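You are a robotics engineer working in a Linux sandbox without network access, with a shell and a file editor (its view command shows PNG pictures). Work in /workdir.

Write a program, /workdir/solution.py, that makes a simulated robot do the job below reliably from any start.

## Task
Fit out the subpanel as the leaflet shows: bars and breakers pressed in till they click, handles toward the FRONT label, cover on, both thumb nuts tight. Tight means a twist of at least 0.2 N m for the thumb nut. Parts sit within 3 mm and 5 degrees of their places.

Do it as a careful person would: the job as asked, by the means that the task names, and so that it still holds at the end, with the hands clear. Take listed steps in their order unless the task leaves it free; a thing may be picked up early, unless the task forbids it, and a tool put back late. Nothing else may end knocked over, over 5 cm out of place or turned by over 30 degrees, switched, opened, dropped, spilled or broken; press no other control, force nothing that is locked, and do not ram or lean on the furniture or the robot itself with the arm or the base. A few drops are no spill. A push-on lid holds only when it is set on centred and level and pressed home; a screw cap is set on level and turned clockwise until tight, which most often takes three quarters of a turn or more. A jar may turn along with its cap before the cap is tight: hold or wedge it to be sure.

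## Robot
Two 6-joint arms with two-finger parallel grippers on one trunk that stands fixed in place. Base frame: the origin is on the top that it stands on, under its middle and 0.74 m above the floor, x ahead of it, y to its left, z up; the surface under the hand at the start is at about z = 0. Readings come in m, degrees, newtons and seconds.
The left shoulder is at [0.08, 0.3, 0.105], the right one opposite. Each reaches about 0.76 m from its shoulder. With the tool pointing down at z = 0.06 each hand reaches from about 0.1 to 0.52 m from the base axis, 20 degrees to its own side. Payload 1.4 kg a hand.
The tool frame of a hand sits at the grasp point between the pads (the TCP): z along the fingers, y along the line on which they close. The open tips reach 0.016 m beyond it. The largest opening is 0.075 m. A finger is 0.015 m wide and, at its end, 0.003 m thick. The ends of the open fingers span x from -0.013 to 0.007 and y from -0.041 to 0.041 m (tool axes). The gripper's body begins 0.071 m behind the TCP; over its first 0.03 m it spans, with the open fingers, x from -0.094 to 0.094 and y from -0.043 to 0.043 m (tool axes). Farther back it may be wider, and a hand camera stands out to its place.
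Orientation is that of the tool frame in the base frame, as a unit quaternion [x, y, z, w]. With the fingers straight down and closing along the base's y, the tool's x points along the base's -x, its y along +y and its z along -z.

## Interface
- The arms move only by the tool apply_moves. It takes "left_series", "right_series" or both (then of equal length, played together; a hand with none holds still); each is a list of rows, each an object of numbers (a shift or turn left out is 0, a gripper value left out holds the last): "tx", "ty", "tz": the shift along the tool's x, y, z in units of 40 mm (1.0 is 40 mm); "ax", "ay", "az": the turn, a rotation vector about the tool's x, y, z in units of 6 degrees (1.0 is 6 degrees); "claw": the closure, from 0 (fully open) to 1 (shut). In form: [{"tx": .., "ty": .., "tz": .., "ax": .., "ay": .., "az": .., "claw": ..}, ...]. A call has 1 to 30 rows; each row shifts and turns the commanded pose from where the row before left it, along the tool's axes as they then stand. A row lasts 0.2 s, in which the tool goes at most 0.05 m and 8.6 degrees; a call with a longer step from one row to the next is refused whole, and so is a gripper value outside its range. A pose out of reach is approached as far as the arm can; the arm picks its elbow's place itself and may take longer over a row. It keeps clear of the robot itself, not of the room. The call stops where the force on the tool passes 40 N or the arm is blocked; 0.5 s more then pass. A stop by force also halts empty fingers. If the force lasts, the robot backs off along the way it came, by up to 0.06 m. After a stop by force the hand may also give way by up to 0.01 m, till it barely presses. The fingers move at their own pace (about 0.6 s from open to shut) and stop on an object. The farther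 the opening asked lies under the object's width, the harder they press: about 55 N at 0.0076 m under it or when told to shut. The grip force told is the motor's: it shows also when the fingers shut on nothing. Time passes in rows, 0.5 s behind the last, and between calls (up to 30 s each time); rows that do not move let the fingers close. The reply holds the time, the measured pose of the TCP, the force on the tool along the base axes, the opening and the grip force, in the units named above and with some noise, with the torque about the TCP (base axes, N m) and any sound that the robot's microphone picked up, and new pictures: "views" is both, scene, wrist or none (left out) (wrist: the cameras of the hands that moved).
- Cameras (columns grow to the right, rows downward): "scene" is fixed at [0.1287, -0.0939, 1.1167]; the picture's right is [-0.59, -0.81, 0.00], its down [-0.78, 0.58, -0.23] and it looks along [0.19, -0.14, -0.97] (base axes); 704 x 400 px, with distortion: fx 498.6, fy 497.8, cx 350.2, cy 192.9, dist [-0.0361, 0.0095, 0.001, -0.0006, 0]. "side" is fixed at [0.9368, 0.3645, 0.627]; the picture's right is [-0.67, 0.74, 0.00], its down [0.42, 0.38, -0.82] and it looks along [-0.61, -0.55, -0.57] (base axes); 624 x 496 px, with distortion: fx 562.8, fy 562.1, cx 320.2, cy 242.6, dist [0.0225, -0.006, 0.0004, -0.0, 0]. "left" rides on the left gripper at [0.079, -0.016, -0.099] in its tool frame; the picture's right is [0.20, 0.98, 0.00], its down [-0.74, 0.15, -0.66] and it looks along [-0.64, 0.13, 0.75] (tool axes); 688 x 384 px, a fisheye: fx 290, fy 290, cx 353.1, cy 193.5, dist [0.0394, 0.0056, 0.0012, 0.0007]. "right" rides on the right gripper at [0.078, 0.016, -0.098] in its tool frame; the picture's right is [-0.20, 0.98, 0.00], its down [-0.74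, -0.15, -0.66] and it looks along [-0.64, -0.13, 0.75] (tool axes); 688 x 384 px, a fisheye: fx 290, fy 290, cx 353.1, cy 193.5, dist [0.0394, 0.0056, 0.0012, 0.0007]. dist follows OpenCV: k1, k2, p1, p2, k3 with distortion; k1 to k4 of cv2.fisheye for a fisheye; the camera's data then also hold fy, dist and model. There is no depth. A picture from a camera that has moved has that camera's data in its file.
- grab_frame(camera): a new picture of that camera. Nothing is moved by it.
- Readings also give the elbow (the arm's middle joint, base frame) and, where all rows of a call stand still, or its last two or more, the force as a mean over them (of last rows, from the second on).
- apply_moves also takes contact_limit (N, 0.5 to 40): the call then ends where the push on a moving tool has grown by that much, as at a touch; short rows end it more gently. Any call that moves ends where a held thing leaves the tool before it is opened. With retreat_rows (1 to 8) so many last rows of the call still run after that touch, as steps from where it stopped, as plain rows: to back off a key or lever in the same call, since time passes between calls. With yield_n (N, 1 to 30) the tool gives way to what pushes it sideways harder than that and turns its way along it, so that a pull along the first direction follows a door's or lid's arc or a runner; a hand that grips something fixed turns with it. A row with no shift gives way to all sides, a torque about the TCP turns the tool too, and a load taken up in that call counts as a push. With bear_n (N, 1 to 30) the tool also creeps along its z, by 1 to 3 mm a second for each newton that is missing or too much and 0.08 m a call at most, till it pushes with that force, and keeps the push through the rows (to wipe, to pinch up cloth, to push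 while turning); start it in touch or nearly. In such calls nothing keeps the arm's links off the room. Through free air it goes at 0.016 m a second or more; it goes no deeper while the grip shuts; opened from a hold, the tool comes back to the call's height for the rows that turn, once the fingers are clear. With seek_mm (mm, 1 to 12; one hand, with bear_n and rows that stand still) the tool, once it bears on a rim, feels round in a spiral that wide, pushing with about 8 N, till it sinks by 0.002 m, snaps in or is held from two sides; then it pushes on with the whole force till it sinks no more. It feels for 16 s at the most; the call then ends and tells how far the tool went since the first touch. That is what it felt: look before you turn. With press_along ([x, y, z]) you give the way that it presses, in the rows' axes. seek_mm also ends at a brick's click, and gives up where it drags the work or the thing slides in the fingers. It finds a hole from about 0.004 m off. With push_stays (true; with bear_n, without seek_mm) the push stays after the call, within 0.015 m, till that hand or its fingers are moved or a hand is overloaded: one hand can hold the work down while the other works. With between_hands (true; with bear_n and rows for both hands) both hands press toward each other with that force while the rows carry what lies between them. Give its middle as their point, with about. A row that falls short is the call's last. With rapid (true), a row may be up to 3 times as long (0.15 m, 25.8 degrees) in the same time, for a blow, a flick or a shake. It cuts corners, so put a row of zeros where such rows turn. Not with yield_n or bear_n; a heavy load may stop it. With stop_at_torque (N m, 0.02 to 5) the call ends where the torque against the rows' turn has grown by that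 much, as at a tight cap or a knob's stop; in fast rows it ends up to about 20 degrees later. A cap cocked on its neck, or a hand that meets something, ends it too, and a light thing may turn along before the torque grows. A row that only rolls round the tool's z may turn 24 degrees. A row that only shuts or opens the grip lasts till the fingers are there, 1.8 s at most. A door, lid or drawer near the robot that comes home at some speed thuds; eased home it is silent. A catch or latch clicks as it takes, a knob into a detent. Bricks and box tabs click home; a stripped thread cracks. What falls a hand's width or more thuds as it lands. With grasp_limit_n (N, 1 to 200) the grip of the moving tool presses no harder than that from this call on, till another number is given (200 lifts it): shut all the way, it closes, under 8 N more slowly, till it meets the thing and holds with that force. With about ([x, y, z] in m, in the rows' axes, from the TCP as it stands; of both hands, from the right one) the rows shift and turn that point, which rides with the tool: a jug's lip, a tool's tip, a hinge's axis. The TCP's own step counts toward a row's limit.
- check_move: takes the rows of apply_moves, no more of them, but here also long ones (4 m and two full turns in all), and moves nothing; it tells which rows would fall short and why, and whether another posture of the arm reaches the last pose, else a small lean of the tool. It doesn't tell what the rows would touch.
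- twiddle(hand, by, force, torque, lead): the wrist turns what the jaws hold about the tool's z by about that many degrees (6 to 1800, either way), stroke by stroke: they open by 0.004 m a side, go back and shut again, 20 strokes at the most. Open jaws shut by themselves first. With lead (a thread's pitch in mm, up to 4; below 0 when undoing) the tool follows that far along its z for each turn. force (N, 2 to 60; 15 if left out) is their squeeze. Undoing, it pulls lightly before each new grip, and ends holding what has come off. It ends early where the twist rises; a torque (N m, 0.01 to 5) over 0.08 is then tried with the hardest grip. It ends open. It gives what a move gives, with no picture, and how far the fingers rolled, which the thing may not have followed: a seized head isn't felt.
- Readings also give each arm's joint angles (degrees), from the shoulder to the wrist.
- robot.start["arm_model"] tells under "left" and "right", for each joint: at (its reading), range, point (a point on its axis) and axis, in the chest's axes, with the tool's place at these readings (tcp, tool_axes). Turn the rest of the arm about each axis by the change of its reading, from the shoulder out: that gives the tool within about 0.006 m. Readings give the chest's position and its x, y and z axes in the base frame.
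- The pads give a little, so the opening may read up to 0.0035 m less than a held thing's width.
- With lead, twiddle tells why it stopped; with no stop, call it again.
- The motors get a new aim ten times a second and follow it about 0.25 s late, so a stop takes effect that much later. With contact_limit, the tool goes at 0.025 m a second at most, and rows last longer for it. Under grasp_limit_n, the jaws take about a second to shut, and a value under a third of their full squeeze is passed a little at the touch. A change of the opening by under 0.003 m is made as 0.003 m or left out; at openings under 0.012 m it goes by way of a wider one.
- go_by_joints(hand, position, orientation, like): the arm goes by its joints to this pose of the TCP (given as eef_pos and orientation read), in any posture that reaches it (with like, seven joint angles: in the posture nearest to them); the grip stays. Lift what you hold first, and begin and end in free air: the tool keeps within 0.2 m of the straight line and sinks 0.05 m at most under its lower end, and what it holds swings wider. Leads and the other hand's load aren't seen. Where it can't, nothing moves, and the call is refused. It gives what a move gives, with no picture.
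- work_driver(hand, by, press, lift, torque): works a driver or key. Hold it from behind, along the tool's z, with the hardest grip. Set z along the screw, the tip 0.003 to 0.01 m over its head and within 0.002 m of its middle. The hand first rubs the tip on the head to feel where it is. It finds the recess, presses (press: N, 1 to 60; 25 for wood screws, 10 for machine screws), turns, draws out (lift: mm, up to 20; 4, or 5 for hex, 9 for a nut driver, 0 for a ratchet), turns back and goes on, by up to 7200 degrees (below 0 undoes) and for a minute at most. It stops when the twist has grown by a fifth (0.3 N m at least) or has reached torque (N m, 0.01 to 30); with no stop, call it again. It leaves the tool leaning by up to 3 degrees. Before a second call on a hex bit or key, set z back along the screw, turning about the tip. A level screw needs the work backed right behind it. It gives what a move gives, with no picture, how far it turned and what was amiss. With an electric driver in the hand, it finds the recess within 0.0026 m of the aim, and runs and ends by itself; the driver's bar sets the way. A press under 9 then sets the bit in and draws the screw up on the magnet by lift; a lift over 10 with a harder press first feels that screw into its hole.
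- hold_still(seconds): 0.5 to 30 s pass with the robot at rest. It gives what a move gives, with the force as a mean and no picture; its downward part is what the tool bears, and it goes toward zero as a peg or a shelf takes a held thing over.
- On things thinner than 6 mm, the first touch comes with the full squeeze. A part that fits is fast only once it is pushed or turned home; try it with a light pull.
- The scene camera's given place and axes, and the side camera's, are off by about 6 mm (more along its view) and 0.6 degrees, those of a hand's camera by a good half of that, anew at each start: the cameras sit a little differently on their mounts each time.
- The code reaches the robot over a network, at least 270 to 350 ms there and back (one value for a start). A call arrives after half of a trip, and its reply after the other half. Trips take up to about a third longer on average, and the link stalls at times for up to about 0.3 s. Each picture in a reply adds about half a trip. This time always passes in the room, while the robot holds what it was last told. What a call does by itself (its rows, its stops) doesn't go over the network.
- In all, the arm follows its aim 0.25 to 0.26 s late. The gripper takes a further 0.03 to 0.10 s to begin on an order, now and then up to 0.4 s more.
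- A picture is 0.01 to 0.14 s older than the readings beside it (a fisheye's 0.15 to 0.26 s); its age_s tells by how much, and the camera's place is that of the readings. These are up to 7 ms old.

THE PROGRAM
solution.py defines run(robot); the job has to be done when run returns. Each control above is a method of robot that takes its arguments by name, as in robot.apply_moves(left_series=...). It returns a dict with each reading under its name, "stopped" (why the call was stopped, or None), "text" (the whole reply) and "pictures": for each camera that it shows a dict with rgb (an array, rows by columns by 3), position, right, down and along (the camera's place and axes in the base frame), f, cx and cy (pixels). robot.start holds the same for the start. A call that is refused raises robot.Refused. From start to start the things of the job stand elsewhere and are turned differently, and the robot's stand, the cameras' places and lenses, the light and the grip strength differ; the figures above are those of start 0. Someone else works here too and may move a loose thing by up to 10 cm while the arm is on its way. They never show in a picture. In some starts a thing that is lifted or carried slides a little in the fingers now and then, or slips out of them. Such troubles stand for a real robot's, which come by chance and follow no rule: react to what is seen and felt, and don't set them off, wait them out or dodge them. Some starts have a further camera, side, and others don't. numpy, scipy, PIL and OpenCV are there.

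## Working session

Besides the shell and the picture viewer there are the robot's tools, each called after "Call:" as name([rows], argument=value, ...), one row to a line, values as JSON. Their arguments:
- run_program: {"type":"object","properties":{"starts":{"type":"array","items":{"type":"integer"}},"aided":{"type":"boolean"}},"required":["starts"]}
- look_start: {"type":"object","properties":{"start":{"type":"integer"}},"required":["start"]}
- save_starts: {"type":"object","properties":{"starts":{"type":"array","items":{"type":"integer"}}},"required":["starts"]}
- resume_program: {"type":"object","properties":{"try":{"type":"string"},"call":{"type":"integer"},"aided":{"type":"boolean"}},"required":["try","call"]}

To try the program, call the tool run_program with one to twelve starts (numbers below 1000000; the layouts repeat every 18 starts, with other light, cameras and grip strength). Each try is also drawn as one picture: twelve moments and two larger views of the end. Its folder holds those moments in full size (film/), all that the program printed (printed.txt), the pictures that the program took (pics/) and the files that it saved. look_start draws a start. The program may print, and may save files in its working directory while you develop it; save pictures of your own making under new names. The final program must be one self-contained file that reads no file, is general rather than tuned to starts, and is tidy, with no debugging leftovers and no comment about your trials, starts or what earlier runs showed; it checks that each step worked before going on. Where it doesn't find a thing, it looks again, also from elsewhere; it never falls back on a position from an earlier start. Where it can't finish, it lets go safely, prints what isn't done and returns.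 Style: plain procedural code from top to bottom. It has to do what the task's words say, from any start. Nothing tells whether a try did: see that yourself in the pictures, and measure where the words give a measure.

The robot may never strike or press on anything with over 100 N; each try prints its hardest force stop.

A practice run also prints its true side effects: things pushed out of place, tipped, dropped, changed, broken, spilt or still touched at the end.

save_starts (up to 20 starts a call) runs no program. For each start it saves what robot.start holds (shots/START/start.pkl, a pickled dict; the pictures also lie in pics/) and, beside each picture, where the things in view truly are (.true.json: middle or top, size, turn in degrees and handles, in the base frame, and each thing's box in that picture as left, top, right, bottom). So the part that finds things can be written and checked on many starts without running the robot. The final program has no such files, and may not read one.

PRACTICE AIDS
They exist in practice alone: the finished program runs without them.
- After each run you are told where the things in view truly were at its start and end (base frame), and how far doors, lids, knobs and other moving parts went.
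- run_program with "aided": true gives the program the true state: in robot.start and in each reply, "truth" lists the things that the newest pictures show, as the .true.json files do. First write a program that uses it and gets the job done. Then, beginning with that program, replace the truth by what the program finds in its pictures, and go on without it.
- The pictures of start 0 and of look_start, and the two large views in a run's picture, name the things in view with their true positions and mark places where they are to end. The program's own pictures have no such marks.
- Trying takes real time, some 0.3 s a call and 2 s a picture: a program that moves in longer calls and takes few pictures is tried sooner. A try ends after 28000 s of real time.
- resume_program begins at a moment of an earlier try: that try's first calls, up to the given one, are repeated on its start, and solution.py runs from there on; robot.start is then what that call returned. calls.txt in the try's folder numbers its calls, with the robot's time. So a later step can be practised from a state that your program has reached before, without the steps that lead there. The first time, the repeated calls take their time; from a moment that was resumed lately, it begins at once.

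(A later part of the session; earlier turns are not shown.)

```bash
cd /workdir && cat src/30_*.py src/40_*.py
```

```text
# ---------------------------------------------------------------- what is believed
# A frame has a pose in its parent (None: the base) and six entries in the filter for that pose's
# error. An arm's tool frame also has the joints' errors: for each joint an offset, and gains on
# its gravity torque, on the sign of that torque and on the side of its backlash.

JOINT_ERROR_MEAN = np.array([[0, 0, 0, 0, 0, 0], [0, .07, 0, .33, .3, 0], [0, 0, 0, .07, .22, .1],
                             [-.1, -.02, -.02, -.03, -.05, -.01]])
JOINT_ERROR_SIGMA = np.array([[1, .8, .8, 2.5, 2.5, 3], [0, .04, .06, .12, .4, .1], [0, .05, .05, .1, .15, .25],
                              [.04, .02, .02, .03, .03, .03]])
TOOL_WANDER = spread(1.0, 1.0, 0.8, 0.2, 0.2, 0.25)

belief = {"covariance": np.zeros((0, 0)), "frames": []}
arms = {}
cameras = {}
things = []
seats = []


def grow_filter(covariance):
    """Make room in the filter for new errors and return their indices."""
    old, new = len(belief["covariance"]), len(covariance)
    belief["covariance"] = np.pad(belief["covariance"], (0, new))
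    belief["covariance"][old:, old:] = covariance
    return np.arange(old, old + new)


def new_frame(parent, pose, covariance, **more):
    frame = {"parent": parent, "pose": pose, "at": grow_filter(covariance), **more}
    belief["frames"].append(frame)
    return frame


def reset_frame(frame, parent, pose, covariance):
    """Put a frame somewhere else and forget what was known about it."""
    frame.update(parent=parent, pose=pose)
    belief["covariance"][frame["at"]] = belief["covariance"][:, frame["at"]] = 0
    loosen(frame, covariance)


def loosen(frame, covariance):
    belief["covariance"][np.ix_(frame["at"], frame["at"])] += covariance


def on_table(pose, millimetres, degrees):
    """Covariance, in its own frame, of a thing that may slide and turn on the table."""
    to_own = adjoint(inv(pose) @ shift(*pose[:3, 3]))
    return to_own @ spread(millimetres, millimetres, 0.15, 0.1, 0.1, degrees) @ to_own.T


def about_tcp(pose, *sigmas):
    """Covariance, in its own frame, of a held thing that may shift along and turn about the tool's axes."""
    to_own = adjoint(inv(pose))
    return to_own @ spread(*sigmas) @ to_own.T


def joint_features(arm, joints):
    torque = gravity_torques(links(arm["hand"], joints))
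    return np.array([np.ones(6), torque, np.tanh(torque / 0.15), arm["lash"]])


def locate(frame):
    """Pose of a frame in the base, and its base-frame twist for each error in the filter."""
    if frame is None:
        return np.eye(4), np.zeros((6, len(belief["covariance"])))
    pose, slope = locate(frame["parent"])
    if "joints" in frame:
        features = frame["features"]
        chain = links(frame["hand"], frame["joints"] + (frame["errors"] * features).sum(0))
        twists = np.radians(adjoint(pose) @ joint_twists(chain))
        slope[:, frame["errors_at"]] = (twists[:, None] * features).reshape(6, -1)
        pose = pose @ chain[-1]
    pose = pose @ frame["pose"]
    slope[:, frame["at"]] = adjoint(pose)
    return pose, slope


def where(frame):
    return locate(frame)[0]


def correct(errors):
    for frame in belief["frames"]:
        frame["pose"] = frame["pose"] @ from_twist(errors[frame["at"]])
        if "joints" in frame:
            frame["errors"] = frame["errors"] + errors[frame["errors_at"]].reshape(4, 6)


def relative(frame, camera):
    """Pose of a frame in a camera, and its twist in its own axes for each error in the filter."""
    (pose, slope), (eye, eye_slope) = locate(frame), locate(camera)
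    return inv(eye) @ pose, adjoint(inv(pose)) @ (slope - eye_slope)


def learn(frame, camera, fit):
    """Take a fitted pose of a frame in a camera into the filter."""
    slope = relative(frame, camera)[1]
    gain = belief["covariance"] @ slope.T @ inv(fit["prior"])
    covariance = belief["covariance"] - gain @ (fit["prior"] - fit["posterior"]) @ gain.T
    belief["covariance"] = (covariance + covariance.T) / 2
    for _ in range(2):
        correct(gain @ to_twist(inv(relative(frame, camera)[0]) @ fit["pose"]))


def read_tool(reply, hand):
    pose = shift(*reply[hand + "_eef_pos"])
    pose[:3, :3] = Rotation.from_quat(reply[hand + "_orientation"]).as_matrix()
    return pose


def read_joints(reply, hand):
    """Joint angles from the readings, with their rounding evened out against the tool's pose."""
    told, side = reply[hand + "_joint angles"], SIDE[hand]
    joints = np.array([-side * told[0], told[1], told[3], told[4], side * (told[5] - 90), -side * told[6]])
    tool, read = forward(hand, joints), read_tool(reply, hand)
    miss = np.r_[read[:3, 3] - tool[:3, 3], to_twist(read @ inv(tool))[3:], np.zeros(6)]
    weight = np.repeat([1 / 6e-5, 1 / 9e-4, 1 / 7e-4, 1 / 7e-4], 3)
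    slope = np.r_[jacobian(hand, joints), np.eye(6)]
    return joints + np.degrees(np.linalg.lstsq(slope * weight[:, None], miss * weight, rcond=None)[0])


def picture_pose(picture):
    pose = shift(*picture["position"])
    u, _, v = np.linalg.svd(np.array([picture["right"], picture["down"], picture["along"]]).T)
    pose[:3, :3] = u @ v
    return pose


def set_up(start):
    """Begin the filter with both arms and all cameras as they are read at the start."""
    belief.update(covariance=np.zeros((0, 0)), frames=[])
    things.clear()
    cameras.clear()
    for hand in SIDE:
        foot = shift(*shoulder(hand)[:2])
        about_foot = adjoint(foot)
        base = new_frame(None, foot @ spin(Y, -0.8) @ inv(foot),
                         about_foot @ spread(8, 4, 2, 0.3, 0.7, 0.2) @ about_foot.T)
        arm = arms[hand] = new_frame(base, np.eye(4), TOOL_WANDER, hand=hand, joints=read_joints(start, hand),
                                     errors=JOINT_ERROR_MEAN.copy(), lash=np.zeros(6), sag=np.zeros(6),
                                     aim=read_tool(start, hand), adrift=True, holds=None, grasp=None, latched=False,
                                     width=None)
        arm["errors_at"] = grow_filter(np.diag(JOINT_ERROR_SIGMA.ravel() ** 2))
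    for name, picture in start["pictures"].items():
        if name in arms:
            mount = inv(read_tool(start, name)) @ picture_pose(picture)
            cameras[name] = new_frame(arms[name], mount, spread(2.5, 2.5, 5, 0.35, 0.35, 0.35))
        else:
            cameras[name] = new_frame(None, picture_pose(picture), spread(5, 5, 10, 0.5, 0.5, 0.5))
    take_readings(start)


def take_readings(reply):
    """Follow the arms to their new readings; what was known of a tool's wander fades as it moves."""
    for hand, arm in arms.items():
        joints = read_joints(reply, hand)
        distance, angle = apart(forward(hand, arm["joints"]), forward(hand, joints))
        kept = np.exp(-distance / 0.15 - angle / 45)
        belief["covariance"][arm["at"]] *= kept
        belief["covariance"][:, arm["at"]] *= kept
        loosen(arm, (1 - kept ** 2) * TOOL_WANDER)
        arm["pose"] = from_twist(kept * to_twist(arm["pose"]))
        arm["lash"] = np.clip(arm["lash"] + (joints - arm["joints"]) / 0.1, -1, 1)
        arm.update(joints=joints, features=joint_features(arm, joints), told=reply[hand + "_joint angles"])
        width = reply[hand + "_width"]
        if arm["width"] is None or abs(width - arm["width"]) > 2e-4:
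            arm.update(width=width, shape=gripper_shape(width))


def joints_for(arm, pose):
    """The joint readings at which the tool truly has this pose (or these poses, near each other)."""
    joints = inverse(arm["hand"], inv(arm["parent"]["pose"]) @ pose @ inv(arm["pose"]))
    flat = joints.reshape(-1, 6)
    reached = flat[np.isfinite(flat).all(1)]
    features = joint_features(arm, reached[len(reached) // 2]) if len(reached) else arm["features"]
    return joints - (arm["errors"] * features).sum(0)


def tool_at(arm, joints):
    """The true poses of the tool at these joint readings."""
    offset = (arm["errors"] * arm["features"]).sum(0)
    return arm["parent"]["pose"] @ forward(arm["hand"], joints + offset) @ arm["pose"]


# ---------------------------------------------------------------- seeing

MODEL_ERROR = spread(0.2, 0.2, 0.2, 0.1, 0.1, 0.1)
FISHEYE_RADIUS = 335
GOOD_FIT, SURE_FIT = 0.42, 0.52


def project(picture, points):
    """Pixels of points given in the camera's frame."""
    x, y, z = np.moveaxis(np.asarray(points), -1, 0)
    k = picture["dist"]
    if picture["model"] == "fisheye":
        radius = np.hypot(x, y) + 1e-12
        angle = np.arctan2(radius, z)
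        t = angle * angle
        scale = angle * (1 + t * (k[0] + t * (k[1] + t * (k[2] + t * k[3])))) / radius
        u, v = x * scale, y * scale
    else:
        a, b = np.clip(x / np.maximum(z, 1e-3), -2, 2), np.clip(y / np.maximum(z, 1e-3), -2, 2)
        r = a * a + b * b
        scale = 1 + r * (k[0] + r * (k[1] + r * k[4]))
        u = a * scale + 2 * k[2] * a * b + k[3] * (r + 2 * a * a)
        v = b * scale + k[2] * (r + 2 * b * b) + 2 * k[3] * a * b
    return np.stack([picture["f"] * u + picture["cx"], picture["fy"] * v + picture["cy"]], -1)


def sight_lines(picture, pixels):
    """Unit rays, in the camera's frame, through pixels."""
    centre, focal = np.array([picture["cx"], picture["cy"]]), np.array([picture["f"], picture["fy"]])
    flat = (pixels - centre) / focal
    for _ in range(4):
        if picture["model"] == "fisheye":
            angle = norm(flat, axis=-1, keepdims=True)
            rays = np.concatenate([flat * np.sinc(angle / np.pi), np.cos(angle)], -1)
        else:
            rays = np.concatenate([flat, np.ones_like(flat[..., :1])], -1)
        flat = flat + 0.93 * (pixels - project(picture, rays)) / focal
    return rays / norm(rays, axis=-1, keepdims=True)


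def in_picture(picture, pixels, margin=4):
    height, width = picture["rgb"].shape[:2]
    u, v = np.moveaxis(pixels, -1, 0)
    inside = (u > margin) & (u < width - 1 - margin) & (v > margin) & (v < height - 1 - margin)
    if picture["model"] == "fisheye":
        inside &= np.hypot(u - picture["cx"], v - picture["cy"]) < FISHEYE_RADIUS - margin
    return inside


def scenery(camera, without=()):
    """The grippers and the known things, each with its pose in the camera; and the table's pose there."""
    from_base = inv(where(camera))
    frames = [f for f in [*arms.values(), *things] if not f.get("lost") and not any(f is w for w in without)]
    return {"table": from_base, "bodies": [(frame, from_base @ where(frame)) for frame in frames]}


def cast(scene, rays):
    """For each ray: the distance to what it meets, which body and solid that is, its colour and its normal."""
    up = scene["table"][:3, Z]
    depth = (up @ scene["table"][:3, 3]) / np.minimum(rays @ up, -1e-3) + 2e-4
    body, part = np.full(len(rays), -1), np.full(len(rays), -1)
    colour, normal = np.tile(np.array(TABLE, float), (len(rays), 1)), np.tile(up, (len(rays), 1))
    for number, (frame, pose) in enumerate(scene["bodies"]):
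        shape, eye = frame["shape"], inv(pose)[:3, 3]
        local = rays @ pose[:3, :3]
        near = np.flatnonzero(passes_near(local, (shape["middle"] - eye)[None], shape["radius"])[:, 0])
        hits = passes_near(local[near], shape["middles"] - eye, shape["radii"])
        for k in np.flatnonzero(hits.any(0)):
            planes, i = shape["solids"][k]["planes"], near[hits[:, k]]
            rate = local[i] @ planes[:, :3].T + 1e-12
            reach = -(planes[:, :3] @ eye + planes[:, 3]) / rate
            entries = np.where(rate < 0, reach, -np.inf)
            entry = entries.max(1)
            met = (entry < np.where(rate > 0, reach, np.inf).min(1)) & (entry > 0) & (entry < depth[i])
            i = i[met]
            depth[i], body[i], part[i], colour[i] = entry[met], number, k, shape["solids"][k]["colour"]
            normal[i] = planes[entries[met].argmax(1), :3] @ pose[:3, :3].T
    return depth, body, part, colour, normal


def passes_near(rays, centres, radii):
    """Which rays meet which spheres."""
    outside = (centres ** 2).sum(1) - radii ** 2
    return rays @ centres.T > np.where(outside > 0, np.sqrt(np.abs(outside)), -9.0)


def outline(picture, scene, frame, pose, gap=3.0):
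    """Points on the frame's edges that should show in the picture, with the change of colour across each.

    Where that change is slight or one side is a mirror, its sign can't be foretold; brass keeps only its hue.
    """
    shape = frame["shape"]
    scene = {"table": scene["table"], "bodies": [(frame, pose)] + [b for b in scene["bodies"] if b[0] is not frame]}
    ends = project(picture, transform(pose, shape["edges"]))
    lengths = norm(ends[:, 1] - ends[:, 0], axis=1)
    counts = np.clip(np.round(lengths / gap), lengths > 0.7, 150).astype(int)
    edge = np.repeat(np.arange(len(counts)), counts)
    along = (np.arange(len(edge)) - np.repeat(np.cumsum(counts) - counts, counts) + 0.5) / counts[edge]
    run = shape["edges"][edge, 1] - shape["edges"][edge, 0]
    points = shape["edges"][edge, 0] + run * along[:, None]
    seen = transform(pose, points)
    pixels = project(picture, seen)
    inside = in_picture(picture, pixels) & (seen[:, Z] > 0.01)
    points, run, seen, pixels, edge = (a[inside] for a in (points, run, seen, pixels, edge))
    across = (project(picture, transform(pose, points + run * 1e-3)) - pixels)[:, ::-1] * (1, -1)
    across /= norm(across, axis=1, keepdims=True) + 1e-12
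    step = 1.2 if picture["model"] == "fisheye" else 0.6
    rays = sight_lines(picture, np.concatenate([pixels - step * across, pixels + step * across, pixels]))
    depth, body, part, colour, normal = (a.reshape(3, len(points), *a.shape[1:]) for a in cast(scene, rays))
    distance = norm(seen, axis=1)
    own = (body[:2] == 0) & (part[:2] == shape["owner"][edge])
    grippers = [k for k, (other, _) in enumerate(scene["bodies"]) if k and "joints" in other]
    shown = (depth[2] > distance - 0.0012) & own.any(0) & (own | (depth[:2] > distance - 0.012)).all(0)
    shown &= ~np.isin(body, grippers).any(0)
    repainted = (np.abs(colour[0] - colour[1]).max(1) > 10) | (body[0] != body[1])
    shown &= repainted | ((normal[0] * normal[1]).sum(1) < 0.7)
    if "joints" in frame:
        shown &= (body[:2] != 0).any(0) & (points[:, Z] > -0.03)
    lit = colour * (0.72 + 0.28 * normal @ scene["table"][:3, Z])[..., None]
    contrast = lit[1] - lit[0]
    contrast -= 0.75 * contrast.mean(1, keepdims=True) * (colour[:2] == BRASS).all(-1).any(0)[:, None]
    strength = norm(contrast, axis=1)
    mirror = (colour[:2] == SILVER).all(-1).any(0)
    trust = np.where(mirror & (body[0] != body[1]), 0.7, np.clip(strength / 80, 0.3, 1))
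    return {"points": points[shown], "pixels": pixels[shown], "across": across[shown], "trust": trust[shown],
            "hue": (contrast / (strength[:, None] + 1e-6))[shown], "signed": (strength > 60 + 70 * mirror)[shown]}


def pixel_slopes(picture, pose, points):
    """How each point's pixel moves with each entry of a twist in the thing's own frame."""
    here = project(picture, transform(pose, points))
    return np.stack([(project(picture, transform(pose @ from_twist(step * 1e-5), points)) - here) / 1e-5
                     for step in np.eye(6)], -1)


def colour_slopes(picture, blur):
    """The picture's colour gradients, relative to its local brightness, at one blur."""
    if ("slopes", blur) not in picture:
        soft = cv2.GaussianBlur(picture["rgb"].astype(np.float32), (0, 0), blur)
        both = np.concatenate([cv2.Sobel(soft, -1, 1, 0), cv2.Sobel(soft, -1, 0, 1)], 2)
        picture["slopes", blur] = (both * (blur * 0.31) / (soft.mean(2, keepdims=True) + 25)).reshape(-1, 6)
    return picture["slopes", blur]


def edge_score(picture, edges, pixels, blur):
    """How well the picture's gradients agree with the edges, for many sets of pixels to lay them on."""
    height, width = picture["rgb"].shape[:2]
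    hue, across = np.where(edges["signed"][:, None], edges["hue"], 0.58), edges["across"]
    wanted = np.concatenate([hue * across[:, :1], hue * across[:, 1:]], 1).astype(np.float32)
    u, v = np.moveaxis(np.clip(np.rint(pixels), 0, (width - 1, height - 1)).astype(np.int32), -1, 0)
    found = np.einsum("knc,nc->kn", colour_slopes(picture, blur)[v * width + u], wanted)
    return np.where(edges["signed"], np.clip(found, -0.1, 0.45), np.minimum(np.abs(found), 0.25)).mean(1)


def search(picture, edges, slopes, tries):
    """Annealed random search for the unit-normal parameters that lay the edges best on the picture's."""
    random = np.random.default_rng(0)
    chosen = random.permutation(np.flatnonzero(edges["trust"] >= min(0.55, np.quantile(edges["trust"], 0.7))))[:200]
    edges = {key: values[chosen] for key, values in edges.items()}
    across, slopes = edges["across"], slopes[chosen]
    moves = np.einsum("nc,ncp->np", across, slopes)
    guesses = np.r_[np.zeros((1, 6)), random.normal(size=(tries, 6))]
    finest = np.clip(np.sqrt((moves ** 2).sum(1).mean()) / 2, 1.3, 3.0)
    for stage, blur in enumerate(np.minimum([3, 3, 2, 2, 1.3, 1.3], np.ceil(finest) if finest > 1.3 else 1.3)):
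        pixels = edges["pixels"] + (guesses @ slopes.reshape(-1, 6).T).reshape(len(guesses), -1, 2)
        score = edge_score(picture, edges, pixels, blur) - 0.002 * (guesses ** 2).sum(1)
        best = guesses[np.argsort(-score)[:30 - 5 * stage]]
        scatter = np.linalg.cholesky(inv(3 * np.eye(6) + moves.T @ moves / len(moves) * 3.7 / blur ** 2))
        copies = np.repeat(best, 400 // len(best), 0)
        guesses = np.r_[best, copies + random.normal(size=copies.shape) @ scatter.T]
    return best[0]


def match_edges(picture, edges, reach):
    """For each edge point: how far across it the picture's edge lies, and how clear that edge is (0 to 1)."""
    if "soft" not in picture:
        picture["soft"] = cv2.GaussianBlur(picture["rgb"].astype(np.float32), (0, 0), 0.6)
    steps = np.arange(-reach - 0.5, reach + 0.51, 0.5)
    across = edges["across"][:, None]
    line = edges["pixels"][:, None] + across * steps[:, None]
    profile = sum(cv2.remap(picture["soft"], (line + aside * across[..., ::-1] * (1, -1)).astype(np.float32), None,
                            cv2.INTER_LINEAR, borderMode=cv2.BORDER_REPLICATE) for aside in (-1, 0, 1)) / 3
    change = profile[:, 2:] - profile[:, :-2]
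    response = np.where(edges["signed"][:, None], np.einsum("nsc,nc->ns", change, edges["hue"]), norm(change, axis=2))
    response /= profile[:, 1:-1].mean(2) + 25
    before, middle, after = response[:, :-2], response[:, 1:-1], response[:, 2:]
    peaks = (middle >= after) & (middle > before)
    best = np.where(peaks, middle * np.exp(-(steps[2:-2] / reach) ** 2), -1).argmax(1)[:, None]
    a, b, c, peak = (np.take_along_axis(v, best, 1)[:, 0] for v in (before, middle, after, peaks))
    offset = steps[2:-2][best[:, 0]] + 0.5 * np.clip(0.5 * (a - c) / np.minimum(a - 2 * b + c, -1e-6), -0.5, 0.5)
    return offset, np.clip((b - 0.03) / 0.12, 0, 1) * peak


def fit_pose(picture, scene, frame, guess, prior):
    """The pose in the camera at which the frame's edges agree best with the picture and with the prior.

    Its "support" is the share of the edges that the picture confirms. None if too little of it is in view.
    """
    gap = np.clip(frame["shape"]["radius"] * picture["f"] / norm(transform(guess, frame["shape"]["middle"])) / 35, 1.5, 5)
    pose, edges = guess, outline(picture, scene, frame, guess, gap)
    if len(edges["points"]) < 20:
        return None
    scatter = np.linalg.cholesky(prior) * 1.3
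    slopes = pixel_slopes(picture, pose, edges["points"]) @ scatter
    doubt = np.sqrt((slopes ** 2).sum((1, 2)).mean())
    if doubt > 1.5:
        pose = pose @ from_twist(scatter @ search(picture, edges, slopes, int(np.clip(15 * doubt ** 2, 300, 3000))))
    firmness = inv(prior)
    for reach in (3.0, 2.0, 1.5):
        if doubt > 1.5 and reach > 1.5:
            edges = outline(picture, scene, frame, pose, gap)
            if len(edges["points"]) < 20:
                return None
        edges["pixels"] = project(picture, transform(pose, edges["points"]))
        offset, clarity = match_edges(picture, edges, reach)
        trust = edges["trust"]
        moves = np.einsum("nc,ncp->np", edges["across"], pixel_slopes(picture, pose, edges["points"]))
        strayed, step = to_twist(inv(guess) @ pose), np.zeros(6)
        for _ in range(4):
            miss = offset - moves @ step
            weight = trust * clarity / (1 + (3 * miss / reach) ** 2)
            information = moves.T * weight * min(1, 40 / max(weight.sum(), 1)) / 0.4 ** 2
            step = np.linalg.solve(information @ moves + firmness, information @ offset - firmness @ strayed)
        pose = pose @ from_twist(step)
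    agreed = np.minimum(2 * clarity, 1) * (np.abs(offset - moves @ step) < 0.8)
    strayed = to_twist(inv(guess) @ pose)
    return {"pose": pose, "prior": prior, "posterior": inv(information @ moves + firmness),
            "support": agreed @ trust ** 2 / (trust ** 2).sum(), "count": (trust ** 2).sum() * gap,
            "surprise": np.sqrt(strayed @ firmness @ strayed), "edges": edges, "agreed": agreed}


def measure(picture, camera, frame, slack=0.0):
    """Fit a frame where the filter expects it, give or take some slack."""
    guess, slope = relative(frame, camera)
    prior = slope @ belief["covariance"] @ slope.T + MODEL_ERROR + slack
    return fit_pose(picture, scenery(camera), frame, guess, prior)


def sight(picture, camera, frame, slack=None):
    """Measure a frame and, if the fit is good, learn from it. Returns the fit, or None if it isn't in view.

    With slack, a frame that fits clearly better a little off its place is taken to have slid there.
    """
    fit = measure(picture, camera, frame)
    if fit and slack is not None and (fit["support"] < 0.85 or fit["surprise"] > 4):
        slid = measure(picture, camera, frame, slack)
        if slid and slid["support"] > max(fit["support"] + 0.06 * (fit["surprise"] < 4), SURE_FIT):
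            loosen(frame, slack)
            fit = slid
    if fit:
        fit["good"] = fit["support"] > GOOD_FIT and fit["surprise"] < 6
        if fit["good"]:
            learn(frame, camera, fit)
    return fit
```

```bash
cd /workdir && cat src/50_*.py src/55_*.py src/60_*.py
```

```text
# ---------------------------------------------------------------- room to move in

CELL = 0.002
MAP_CORNER = np.array([-0.3, -0.9])
MAP_SIZE = (560, 860)
room = {"fixed": np.zeros(MAP_SIZE, np.float32), "ground": [], "in vain": [], "calibrated": False, "surveyed": False}


def cells(points):
    """Map indices under points."""
    index = np.rint(np.nan_to_num((points[..., :2] - MAP_CORNER) / CELL)).astype(int)
    return np.clip(index[..., 0], 0, MAP_SIZE[0] - 1), np.clip(index[..., 1], 0, MAP_SIZE[1] - 1)


def draw_blocks(blocks):
    """Height map of convex blocks, each given by its corners."""
    heights = np.zeros(MAP_SIZE, np.float32)
    for corners in sorted(blocks, key=lambda c: c[:, Z].max()):
        footprint = cv2.convexHull(np.rint((corners[:, :2] - MAP_CORNER)[:, ::-1] / CELL * 16).astype(np.int32))
        cv2.fillConvexPoly(heights, footprint, float(corners[:, Z].max()), shift=4)
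    return heights


def widen(heights, radius):
    size = 2 * round(radius / CELL) + 1
    return cv2.dilate(heights, cv2.getStructuringElement(cv2.MORPH_ELLIPSE, (size, size)))


def map_things(without=None):
    """The heights of the known things."""
    blocks = []
    for thing in things:
        if thing is not without and not thing["lost"] and not is_held(thing):
            pose = where(thing)
            blocks += [transform(pose, s["points"]) for s in thing["shape"]["solids"]]
    return draw_blocks(blocks)


def height_map(without=None):
    """The heights of all that stands on the table."""
    return np.maximum(room["fixed"], map_things(without))


def is_held(thing):
    return any(arm["holds"] is thing for arm in arms.values())


def hand_points(hand, width):
    """Points, in the tool frame, on the fingers, the gripper's body, its motor and its camera."""
    depths = [section[0] for section in FINGER_SECTIONS]
    points = []
    for z in (15.9, 10, 3, -5, -14, -24, -35, -47, -60):
        x0, x1, y0, y1 = (np.interp(-z, np.negative(depths), [section[i][j] for section in FINGER_SECTIONS])
                          for i in (1, 2) for j in (0, 1))
        points += [(x, s * (500 * width + y), z) for x in np.linspace(x0, x1, int((x1 - x0) / 16) + 2)
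                   for y in ((y1,) if z > -20 else (y0, y1)) for s in (-1, 1)]
    points += itertools.product(np.linspace(-94, 12, 6), np.linspace(-45, 45, 5), (-71,))
    points += itertools.product((-94, -60), (-45, 0, 45), (-101,))
    points += [(a - 44, b, z) for a, b in circle(38, 8) for z in (-130, -165, -200)]
    points += itertools.product((66, 98), -16 * SIDE[hand] + np.array([-15, 15]), (-88, -122))
    points += [(x, -10 * SIDE[hand], -104) for x in (15, 40)]
    return np.array(points) / 1000


def part_points(shape):
    """Points spread along a shape's longer edges."""
    points = []
    for a, b in shape["edges"]:
        if norm(b - a) > 0.008:
            points += list(np.linspace(a, b, int(norm(b - a) / 0.02) + 2))
    return np.array(points)[np.unique(np.round(np.array(points) / 0.008), axis=0, return_index=True)[1]]


def load_points(arm, width):
    """Points, in the tool frame, on a hand and on what it holds."""
    part = arm["holds"]
    held = transform(part["pose"], part_points(part["shape"])) if part else np.zeros((0, 3))
    return np.r_[hand_points(arm["hand"], width), held]


def headroom(heights, poses, points):
    """For each pose, the least height of the points over what is under them."""
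    placed = transform(poses, points)
    return (placed[..., Z] - heights[cells(placed)]).min(-1)


def arm_headroom(arm, joints, heights):
    """The same for the forearm and the wrist."""
    chain = links(arm["hand"], joints)
    elbow, wrist, hand = (chain[k][..., :3, 3] for k in (2, 3, 4))
    placed = np.stack([hand, wrist, (2 * wrist + elbow) / 3, (wrist + 2 * elbow) / 3], -2)
    outside = norm(placed[..., :2] - shoulder(arm["hand"])[:2], axis=-1) > 0.12
    return np.where(outside, placed[..., Z] - 0.045 - heights[cells(placed)], 1.0).min(-1)


def self_clearance(arm, joints, points):
    """How much farther the hand's points are from the upper arm and the shoulder than the robot demands."""
    chain = links(arm["hand"], joints)
    x, y, z = np.moveaxis(transform(inv(chain[1]) @ chain[-1], points), -1, 0)
    along = np.clip(z, 0, UPPER_ARM)
    return (np.sqrt(x * x + y * y + (z - along) ** 2) - 0.058 + 0.2 * np.minimum(along, 0.1)).min(-1)


def raised(arm, pose, rise):
    """Joint readings with the tool so much higher, leaning outward only as far as it must; None if it can't be."""
    outward = pose[:2, 3] - shoulder(arm["hand"])[:2]
    heading = spin(Z, np.degrees(np.arctan2(outward[1], outward[0])))
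    leans = heading @ spin(Y, -np.arange(0.0, min(60, 1 + 400 * rise), 1.5)) @ inv(heading)
    joints = joints_for(arm, shift(*pose[:3, 3] + (0, 0, rise)) @ leans @ shift(*-pose[:3, 3]) @ pose)
    fine = np.flatnonzero(room_in_joints(joints) > (1.5 if rise else -2))
    return joints[fine[0]] if len(fine) else None


def between(start, end, step=0.015, turn=4.0):
    """Poses along the straight way from one pose to another, without the first."""
    distance, angle = apart(start, end)
    twist = to_twist(inv(start) @ end)
    count = int(max(distance / step, angle / turn)) + 1
    return np.array([start @ from_twist(twist * k / count) for k in range(1, count + 1)])


def find_way(arm, goal, rise=0.0):
    """Joint readings that take the tool up, across and down to so much above a goal; None if no way is clear."""
    heights = widen(height_map(), 0.016)
    points = load_points(arm, arm["width"])
    here = where(arm)
    best, best_gap = None, 0.004
    for level in np.arange(min(here[Z, 3], goal[Z, 3] + rise), 0.4, 0.02):
        climbs = max(level - here[Z, 3], 0.0), max(level - goal[Z, 3], rise)
        tops = raised(arm, here, climbs[0]), raised(arm, goal, climbs[1])
        if tops[0] is None or tops[1] is None:
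            continue
        across = np.linspace(*tops, int((np.abs(tops[1] - tops[0]) / (2, 2, 2, 4, 4, 6)).max()) + 2)
        gap = min(headroom(heights, tool_at(arm, across), points).min(), arm_headroom(arm, across, heights).min(),
                  0.015 + self_clearance(arm, across, points).min())
        if gap > best_gap:
            best, best_gap = (climbs, across), gap
        if best_gap > 0.02:
            break
    if best is None or raised(arm, goal, rise) is None:
        return None
    climbs, across = best
    up = [raised(arm, here, height) for height in np.arange(0.015, climbs[0], 0.015)]
    down = [raised(arm, goal, height) for height in np.arange(rise, climbs[1] - 0.003, 0.015)[::-1]]
    return np.array([joints for joints in [*up, *across[0 if climbs[0] else 1:], *down] if joints is not None])


# ---------------------------------------------------------------- moving

UNLOADED = np.zeros(6)
DOWNWARD = np.array([0, 0, -1.0, 0, 0, 0])


class Setback(Exception):
    """A step did not go as planned."""


def claw_for(width):
    return float(np.clip(1 - width / 0.075, 0, 1))


def lose(thing):
    """Give up a thing's place, and keep above wherever it may be till the table has been surveyed again."""
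    around = np.c_[circle(0.13 + thing["shape"]["radius"], 12) + where(thing)[:2, 3], np.full(12, 0.08)]
    room.update(fixed=np.maximum(room["fixed"], draw_blocks([around])), surveyed=False)
    for other in things:
        other["lost"] |= other is thing or other["parent"] is thing
    for arm in arms.values():
        if arm["holds"] is thing:
            arm["holds"] = None
            reset_frame(thing, None, where(thing), MODEL_ERROR)


def follow(arm, reply):
    """Take in a reply. Where the robot has dropped the pose that it was told, aim on from where it stands."""
    take_readings(reply)
    if reply["stopped"]:
        arm.update(aim=read_tool(reply, arm["hand"]), adrift=True)
    elif "out of reach" in reply["text"]:
        arm.update(aim=forward(arm["hand"], arm["joints"] + arm["sag"]), adrift=True)
    for sound in re.findall("snap|click|pop", " ".join(re.findall("heard:.*", reply["text"]))):
        arm["latched"] = sound != "pop"
    if arm["holds"] and arm["width"] < 0.5 * arm["grasp"]["width"]:
        lose(arm["holds"])
        raise Setback("a part has slipped out of the fingers")


def send(robot, arm, aims, claw=None, still=0, **options):
    """Command the tool through these poses, one row each. Returns the last reply."""
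    rows = []
    for aim in [*aims, *[aims[-1] if len(aims) else arm["aim"]] * still]:
        twist = to_twist(inv(arm["aim"]) @ aim)
        rows.append(dict(zip(("tx", "ty", "tz", "ax", "ay", "az"),
                             map(float, np.r_[twist[:3] / 0.04, np.degrees(twist[3:]) / 6]))))
        arm["aim"] = aim
    if claw is not None:
        rows[0]["claw"] = claw
    while rows:
        now, rows = rows[:30], rows[30:]
        reply = robot.apply_moves(**{arm["hand"] + "_series": now}, **options)
        follow(arm, reply)
        if reply["stopped"] or "out of reach" in reply["text"]:
            break
    return reply


def paced(arm, commands, step):
    """Poses for joint commands, spaced evenly by at most a step a row and eased at both ends."""
    start = inverse(arm["hand"], arm["aim"])
    path = np.r_[[start if np.isfinite(start).all() else arm["joints"]], commands]
    path = np.concatenate([path[:1]] + [np.linspace(a, b, int(np.abs(b - a).max() / 3) + 2)[1:]
                                        for a, b in zip(path, path[1:])])
    poses = forward(arm["hand"], path)
    moves = np.array([apart(a, b) for a, b in zip(poses, poses[1:])])
    length = np.r_[0, np.cumsum(np.maximum(moves[:, 0] / step, moves[:, 1] / min(7.5, 400 * step)) + 1e-9)]
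    strides = np.r_[0.5, np.ones(int(length[-1])), 0.5, 0.2]
    marks = np.cumsum(strides) / strides.sum() * length[-1]
    return forward(arm["hand"], np.array([np.interp(marks, length, column) for column in path.T]).T)


def move(robot, arm, way, step=0.035, load=None, **options):
    """Take the joints through these readings, making up for their sag and friction.

    With load (force and torque about the TCP in base axes, one or one for each reading) the tool bears on what
    it touches. Without, it is in free air, and how far it falls short is remembered as sag.
    """
    way = np.atleast_2d(way)
    heading = np.clip(np.diff(np.r_[[arm["joints"]], way], axis=0) / 0.04, -1, 1)
    commands = way + arm["sag"] + STICTION * heading
    if load is not None:
        commands = commands + load @ jacobian(arm["hand"], way[-1]) / STIFFNESS
    commands = np.clip(commands, JOINT_LOW + (0, 0, 15, 0, 0, 0) + 0.3, JOINT_HIGH - 0.3)
    reply = send(robot, arm, paced(arm, commands, step), **options)
    if load is None and not reply["stopped"]:
        miss = commands[-1] - STICTION * heading[-1] - arm["sag"] - arm["joints"]
        arm["sag"] = np.clip(arm["sag"] + miss * np.abs(heading[-1]), -5, 5)
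    return reply


def glide(robot, arm, goal, step=0.012, **options):
    """Move the tool straight to a pose."""
    way = joints_for(arm, between(where(arm), goal))
    if room_in_joints(way[-1]) < -2:
        raise Setback("a pose is out of reach")
    return move(robot, arm, way[np.isfinite(way).all(1)], step, **options)


def lift(robot, arm, rise, **options):
    """Raise the tool straight up, leaning it only as far as the joints demand."""
    here = where(arm)
    way = [raised(arm, here, height) for height in np.linspace(0, rise, int(rise / 0.012) + 2)[1:]]
    return move(robot, arm, [joints for joints in way if joints is not None] or arm["joints"], 0.015, **options)


def realign(robot, arm):
    """Tell an arm in free air its aim outright, since a stop leaves that aim known only roughly."""
    aim = arm["aim"]
    try:
        reply = robot.go_by_joints(hand=arm["hand"], position=aim[:3, 3].tolist(), like=list(arm["told"]),
                                   orientation=Rotation.from_matrix(aim[:3, :3]).as_quat().tolist())
    except robot.Refused:
        return
    arm["adrift"] = False
    follow(arm, reply)
    arm["sag"] = np.clip(np.nan_to_num(inverse(arm["hand"], aim) - arm["joints"]), -2, 2)


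def travel(robot, arm, goal, rise=0.0, **options):
    """Take the tool to a pose, or to so much above it, by a way that is clear of everything."""
    if arm["adrift"]:
        realign(robot, arm)
    way = find_way(arm, goal, rise)
    if way is None:
        raise Setback("no clear way was found")
    reply = move(robot, arm, way, **options)
    if reply["stopped"]:
        raise Setback("the arm was stopped on its way: " + str(reply["stopped"]))
    if apart(where(arm), tool_at(arm, way[-1]))[0] > 0.04:
        raise Setback("the arm did not get to where it was sent")
    return reply


def slack_of(thing):
    """How far a thing may have slid, in the fingers or on what it rests on, since it was last seen."""
    if is_held(thing):
        return about_tcp(thing["pose"], 3, 0.3, 3, 1, 6, 1)
    turn = 0.01 if is_round(thing["kind"], where(thing)) else 0.25 / thing["shape"]["radius"]
    return on_table(where(thing), 4, turn) + spread(1, 1, 1.5, turn / 4, turn / 4, 0.01)


def is_central(thing, camera):
    """Whether a thing lies well within a hand camera's view."""
    x, y, z = transform(relative(thing, camera)[0], thing["shape"]["middle"])
    return abs(x) < 1.3 * z + thing["shape"]["radius"] / 3 and abs(y) < 0.6 * z + thing["shape"]["radius"] / 3


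def look(robot, arm, wanted=()):
    """Take a picture with the hand's camera and learn from all that it shows. Returns it and the wanted fits."""
    picture = send(robot, arm, [], still=1, views="wrist")["pictures"][arm["hand"]]
    camera = cameras[arm["hand"]]
    if not arm["holds"] and arm["width"] > 0.01:
        sight(picture, camera, arm)
    fits = [sight(picture, camera, thing, slack_of(thing)) for thing in wanted]
    fits = [fit if not fit or fit["good"] else sight(picture, camera, thing, 12 * slack_of(thing))
            for thing, fit in zip(wanted, fits)]
    others = [t for t in things if not t["lost"] and not any(t is w for w in wanted) and is_central(t, camera)]
    for thing in sorted(others, key=lambda t: norm(relative(t, camera)[0][:3, 3]) / t["shape"]["radius"])[:4 - len(wanted)]:
        sight(picture, camera, thing)
    return picture, fits


# ---------------------------------------------------------------- grasps and seats

FINGERTIP = 0.0156
BARS = ("brass", "silver")


def depth_inside(shape, points):
    """How deep the deepest of the points lies in a shape; negative if all are outside."""
    return max(-(points @ s["planes"][:, :3].T + s["planes"][:, 3]).max(1).min() for s in shape["solids"])


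def grasps_about(kind, pinch, width, tilts, depths, final=-1):
    """Grasps that close along the y axis of a frame in the part, tilted about it, each as deep as it may go.

    Those tilted by no more than final will do to set the part into its seat.
    """
    grasps, opening = [], min(width + 0.017, 0.075)
    fingers = hand_points("right", opening)
    for tilt, flip in itertools.product(tilts, (0, 180)):
        for depth in depths if abs(tilt) < 20 or kind in PAINT else depths[-1:]:
            pose = pinch @ spin(Y, tilt) @ spin(Z, flip) @ DOWN @ shift(z=depth / 1000 - FINGERTIP)
            if depth_inside(SHAPES[kind], transform(pose, fingers)) < -0.0019:
                grasps.append({"pose": pose, "width": width, "opening": opening, "final": abs(tilt) <= final})
                break
    return grasps


def grasps_for(kind):
    steep = [s * t for s in (-1, 1) for t in (10, 20, 30, 36, 42, 48, 55)]
    if kind in PAINT:
        width = 2 * SHAPES[kind]["points"][:, X].max()
        nose = grasps_about(kind, shift(z=0.0505), 0.044, [0, *steep, -70, 70, -90, 90], (8, 7, 6, 5, 4), 0)
        for grasp in nose[:2]:  # higher and off the middle, so that the fingers' flare clears the next breaker
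            grasp["pose"] = grasp["pose"] @ shift(0.0035, 0, -0.0015)
        flanks = grasps_about(kind, shift(z=0.03) @ spin(Z, 90), width, range(-180, 180, 45), (6,))
        for s, (y, height) in itertools.product((-1, 1), ((0.014, 0.056), (0.0315, 0.04), (-0.0315, 0.04))):
            pinch = shift(s * (width / 2 - 0.0118), y, height / 2) @ spin(X, 90) @ spin(Y, s * 90)
            flanks += grasps_about(kind, pinch, height, (0, -25, 25), (5,))
        return nose + flanks
    if kind == "nut":
        return [grasp for turn in range(0, 180, 30) for grasp in grasps_about(
            kind, shift(z=0.01) @ spin(Z, turn), 0.025, (0, -12, 12, -24, 24, -45, 45, -135, 135, 180), (5, 3), 0)]
    if kind == "cover":
        return [grasp for y in (-0.0585, 0.0585)
                for grasp in grasps_about(kind, shift(0, y, 0.011), 0.012, (0,), (5,), 0)]
    return (grasps_about(kind, shift(z=0.009), 0.01, [0, *steep, -140, 140, 180], (4, 2), 30)
            + grasps_about(kind, shift(0.0055, 0, 0.0082) @ spin(X, 90), 0.0165,
                           [side + t for side in (0, 180) for t in (0, *steep)], (3, 0)))


def list_seats():
    """Where each part belongs in the enclosure, in the order of the leaflet's steps."""
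    places = [("brass", 0, shift(-0.03, -0.062, 0.0302)), ("silver", 0, shift(0.03, 0.062, 0.0302))]
    slots = 0
    for colour in BREAKER_ROW:
        wide = 2 if colour == "green" else 1
        places.append((colour, 1, shift((slots + wide / 2 - 6) * SLOT_PITCH / 1000, 0, 0.01)))
        slots += wide
    places += [("cover", 2, shift(z=0.052)), ("nut", 3, shift(-0.15, -0.064, 0.055)), ("nut", 3, shift(0.15, 0.064, 0.055))]
    return [{"kind": kind, "step": step, "pose": pose, "part": None, "done": False, "failures": []}
            for kind, step, pose in places]


GRASPS = {kind: [{**grasp, "number": number} for number, grasp in enumerate(grasps_for(kind))]
          for kind in SHAPES if kind != "enclosure"}
```

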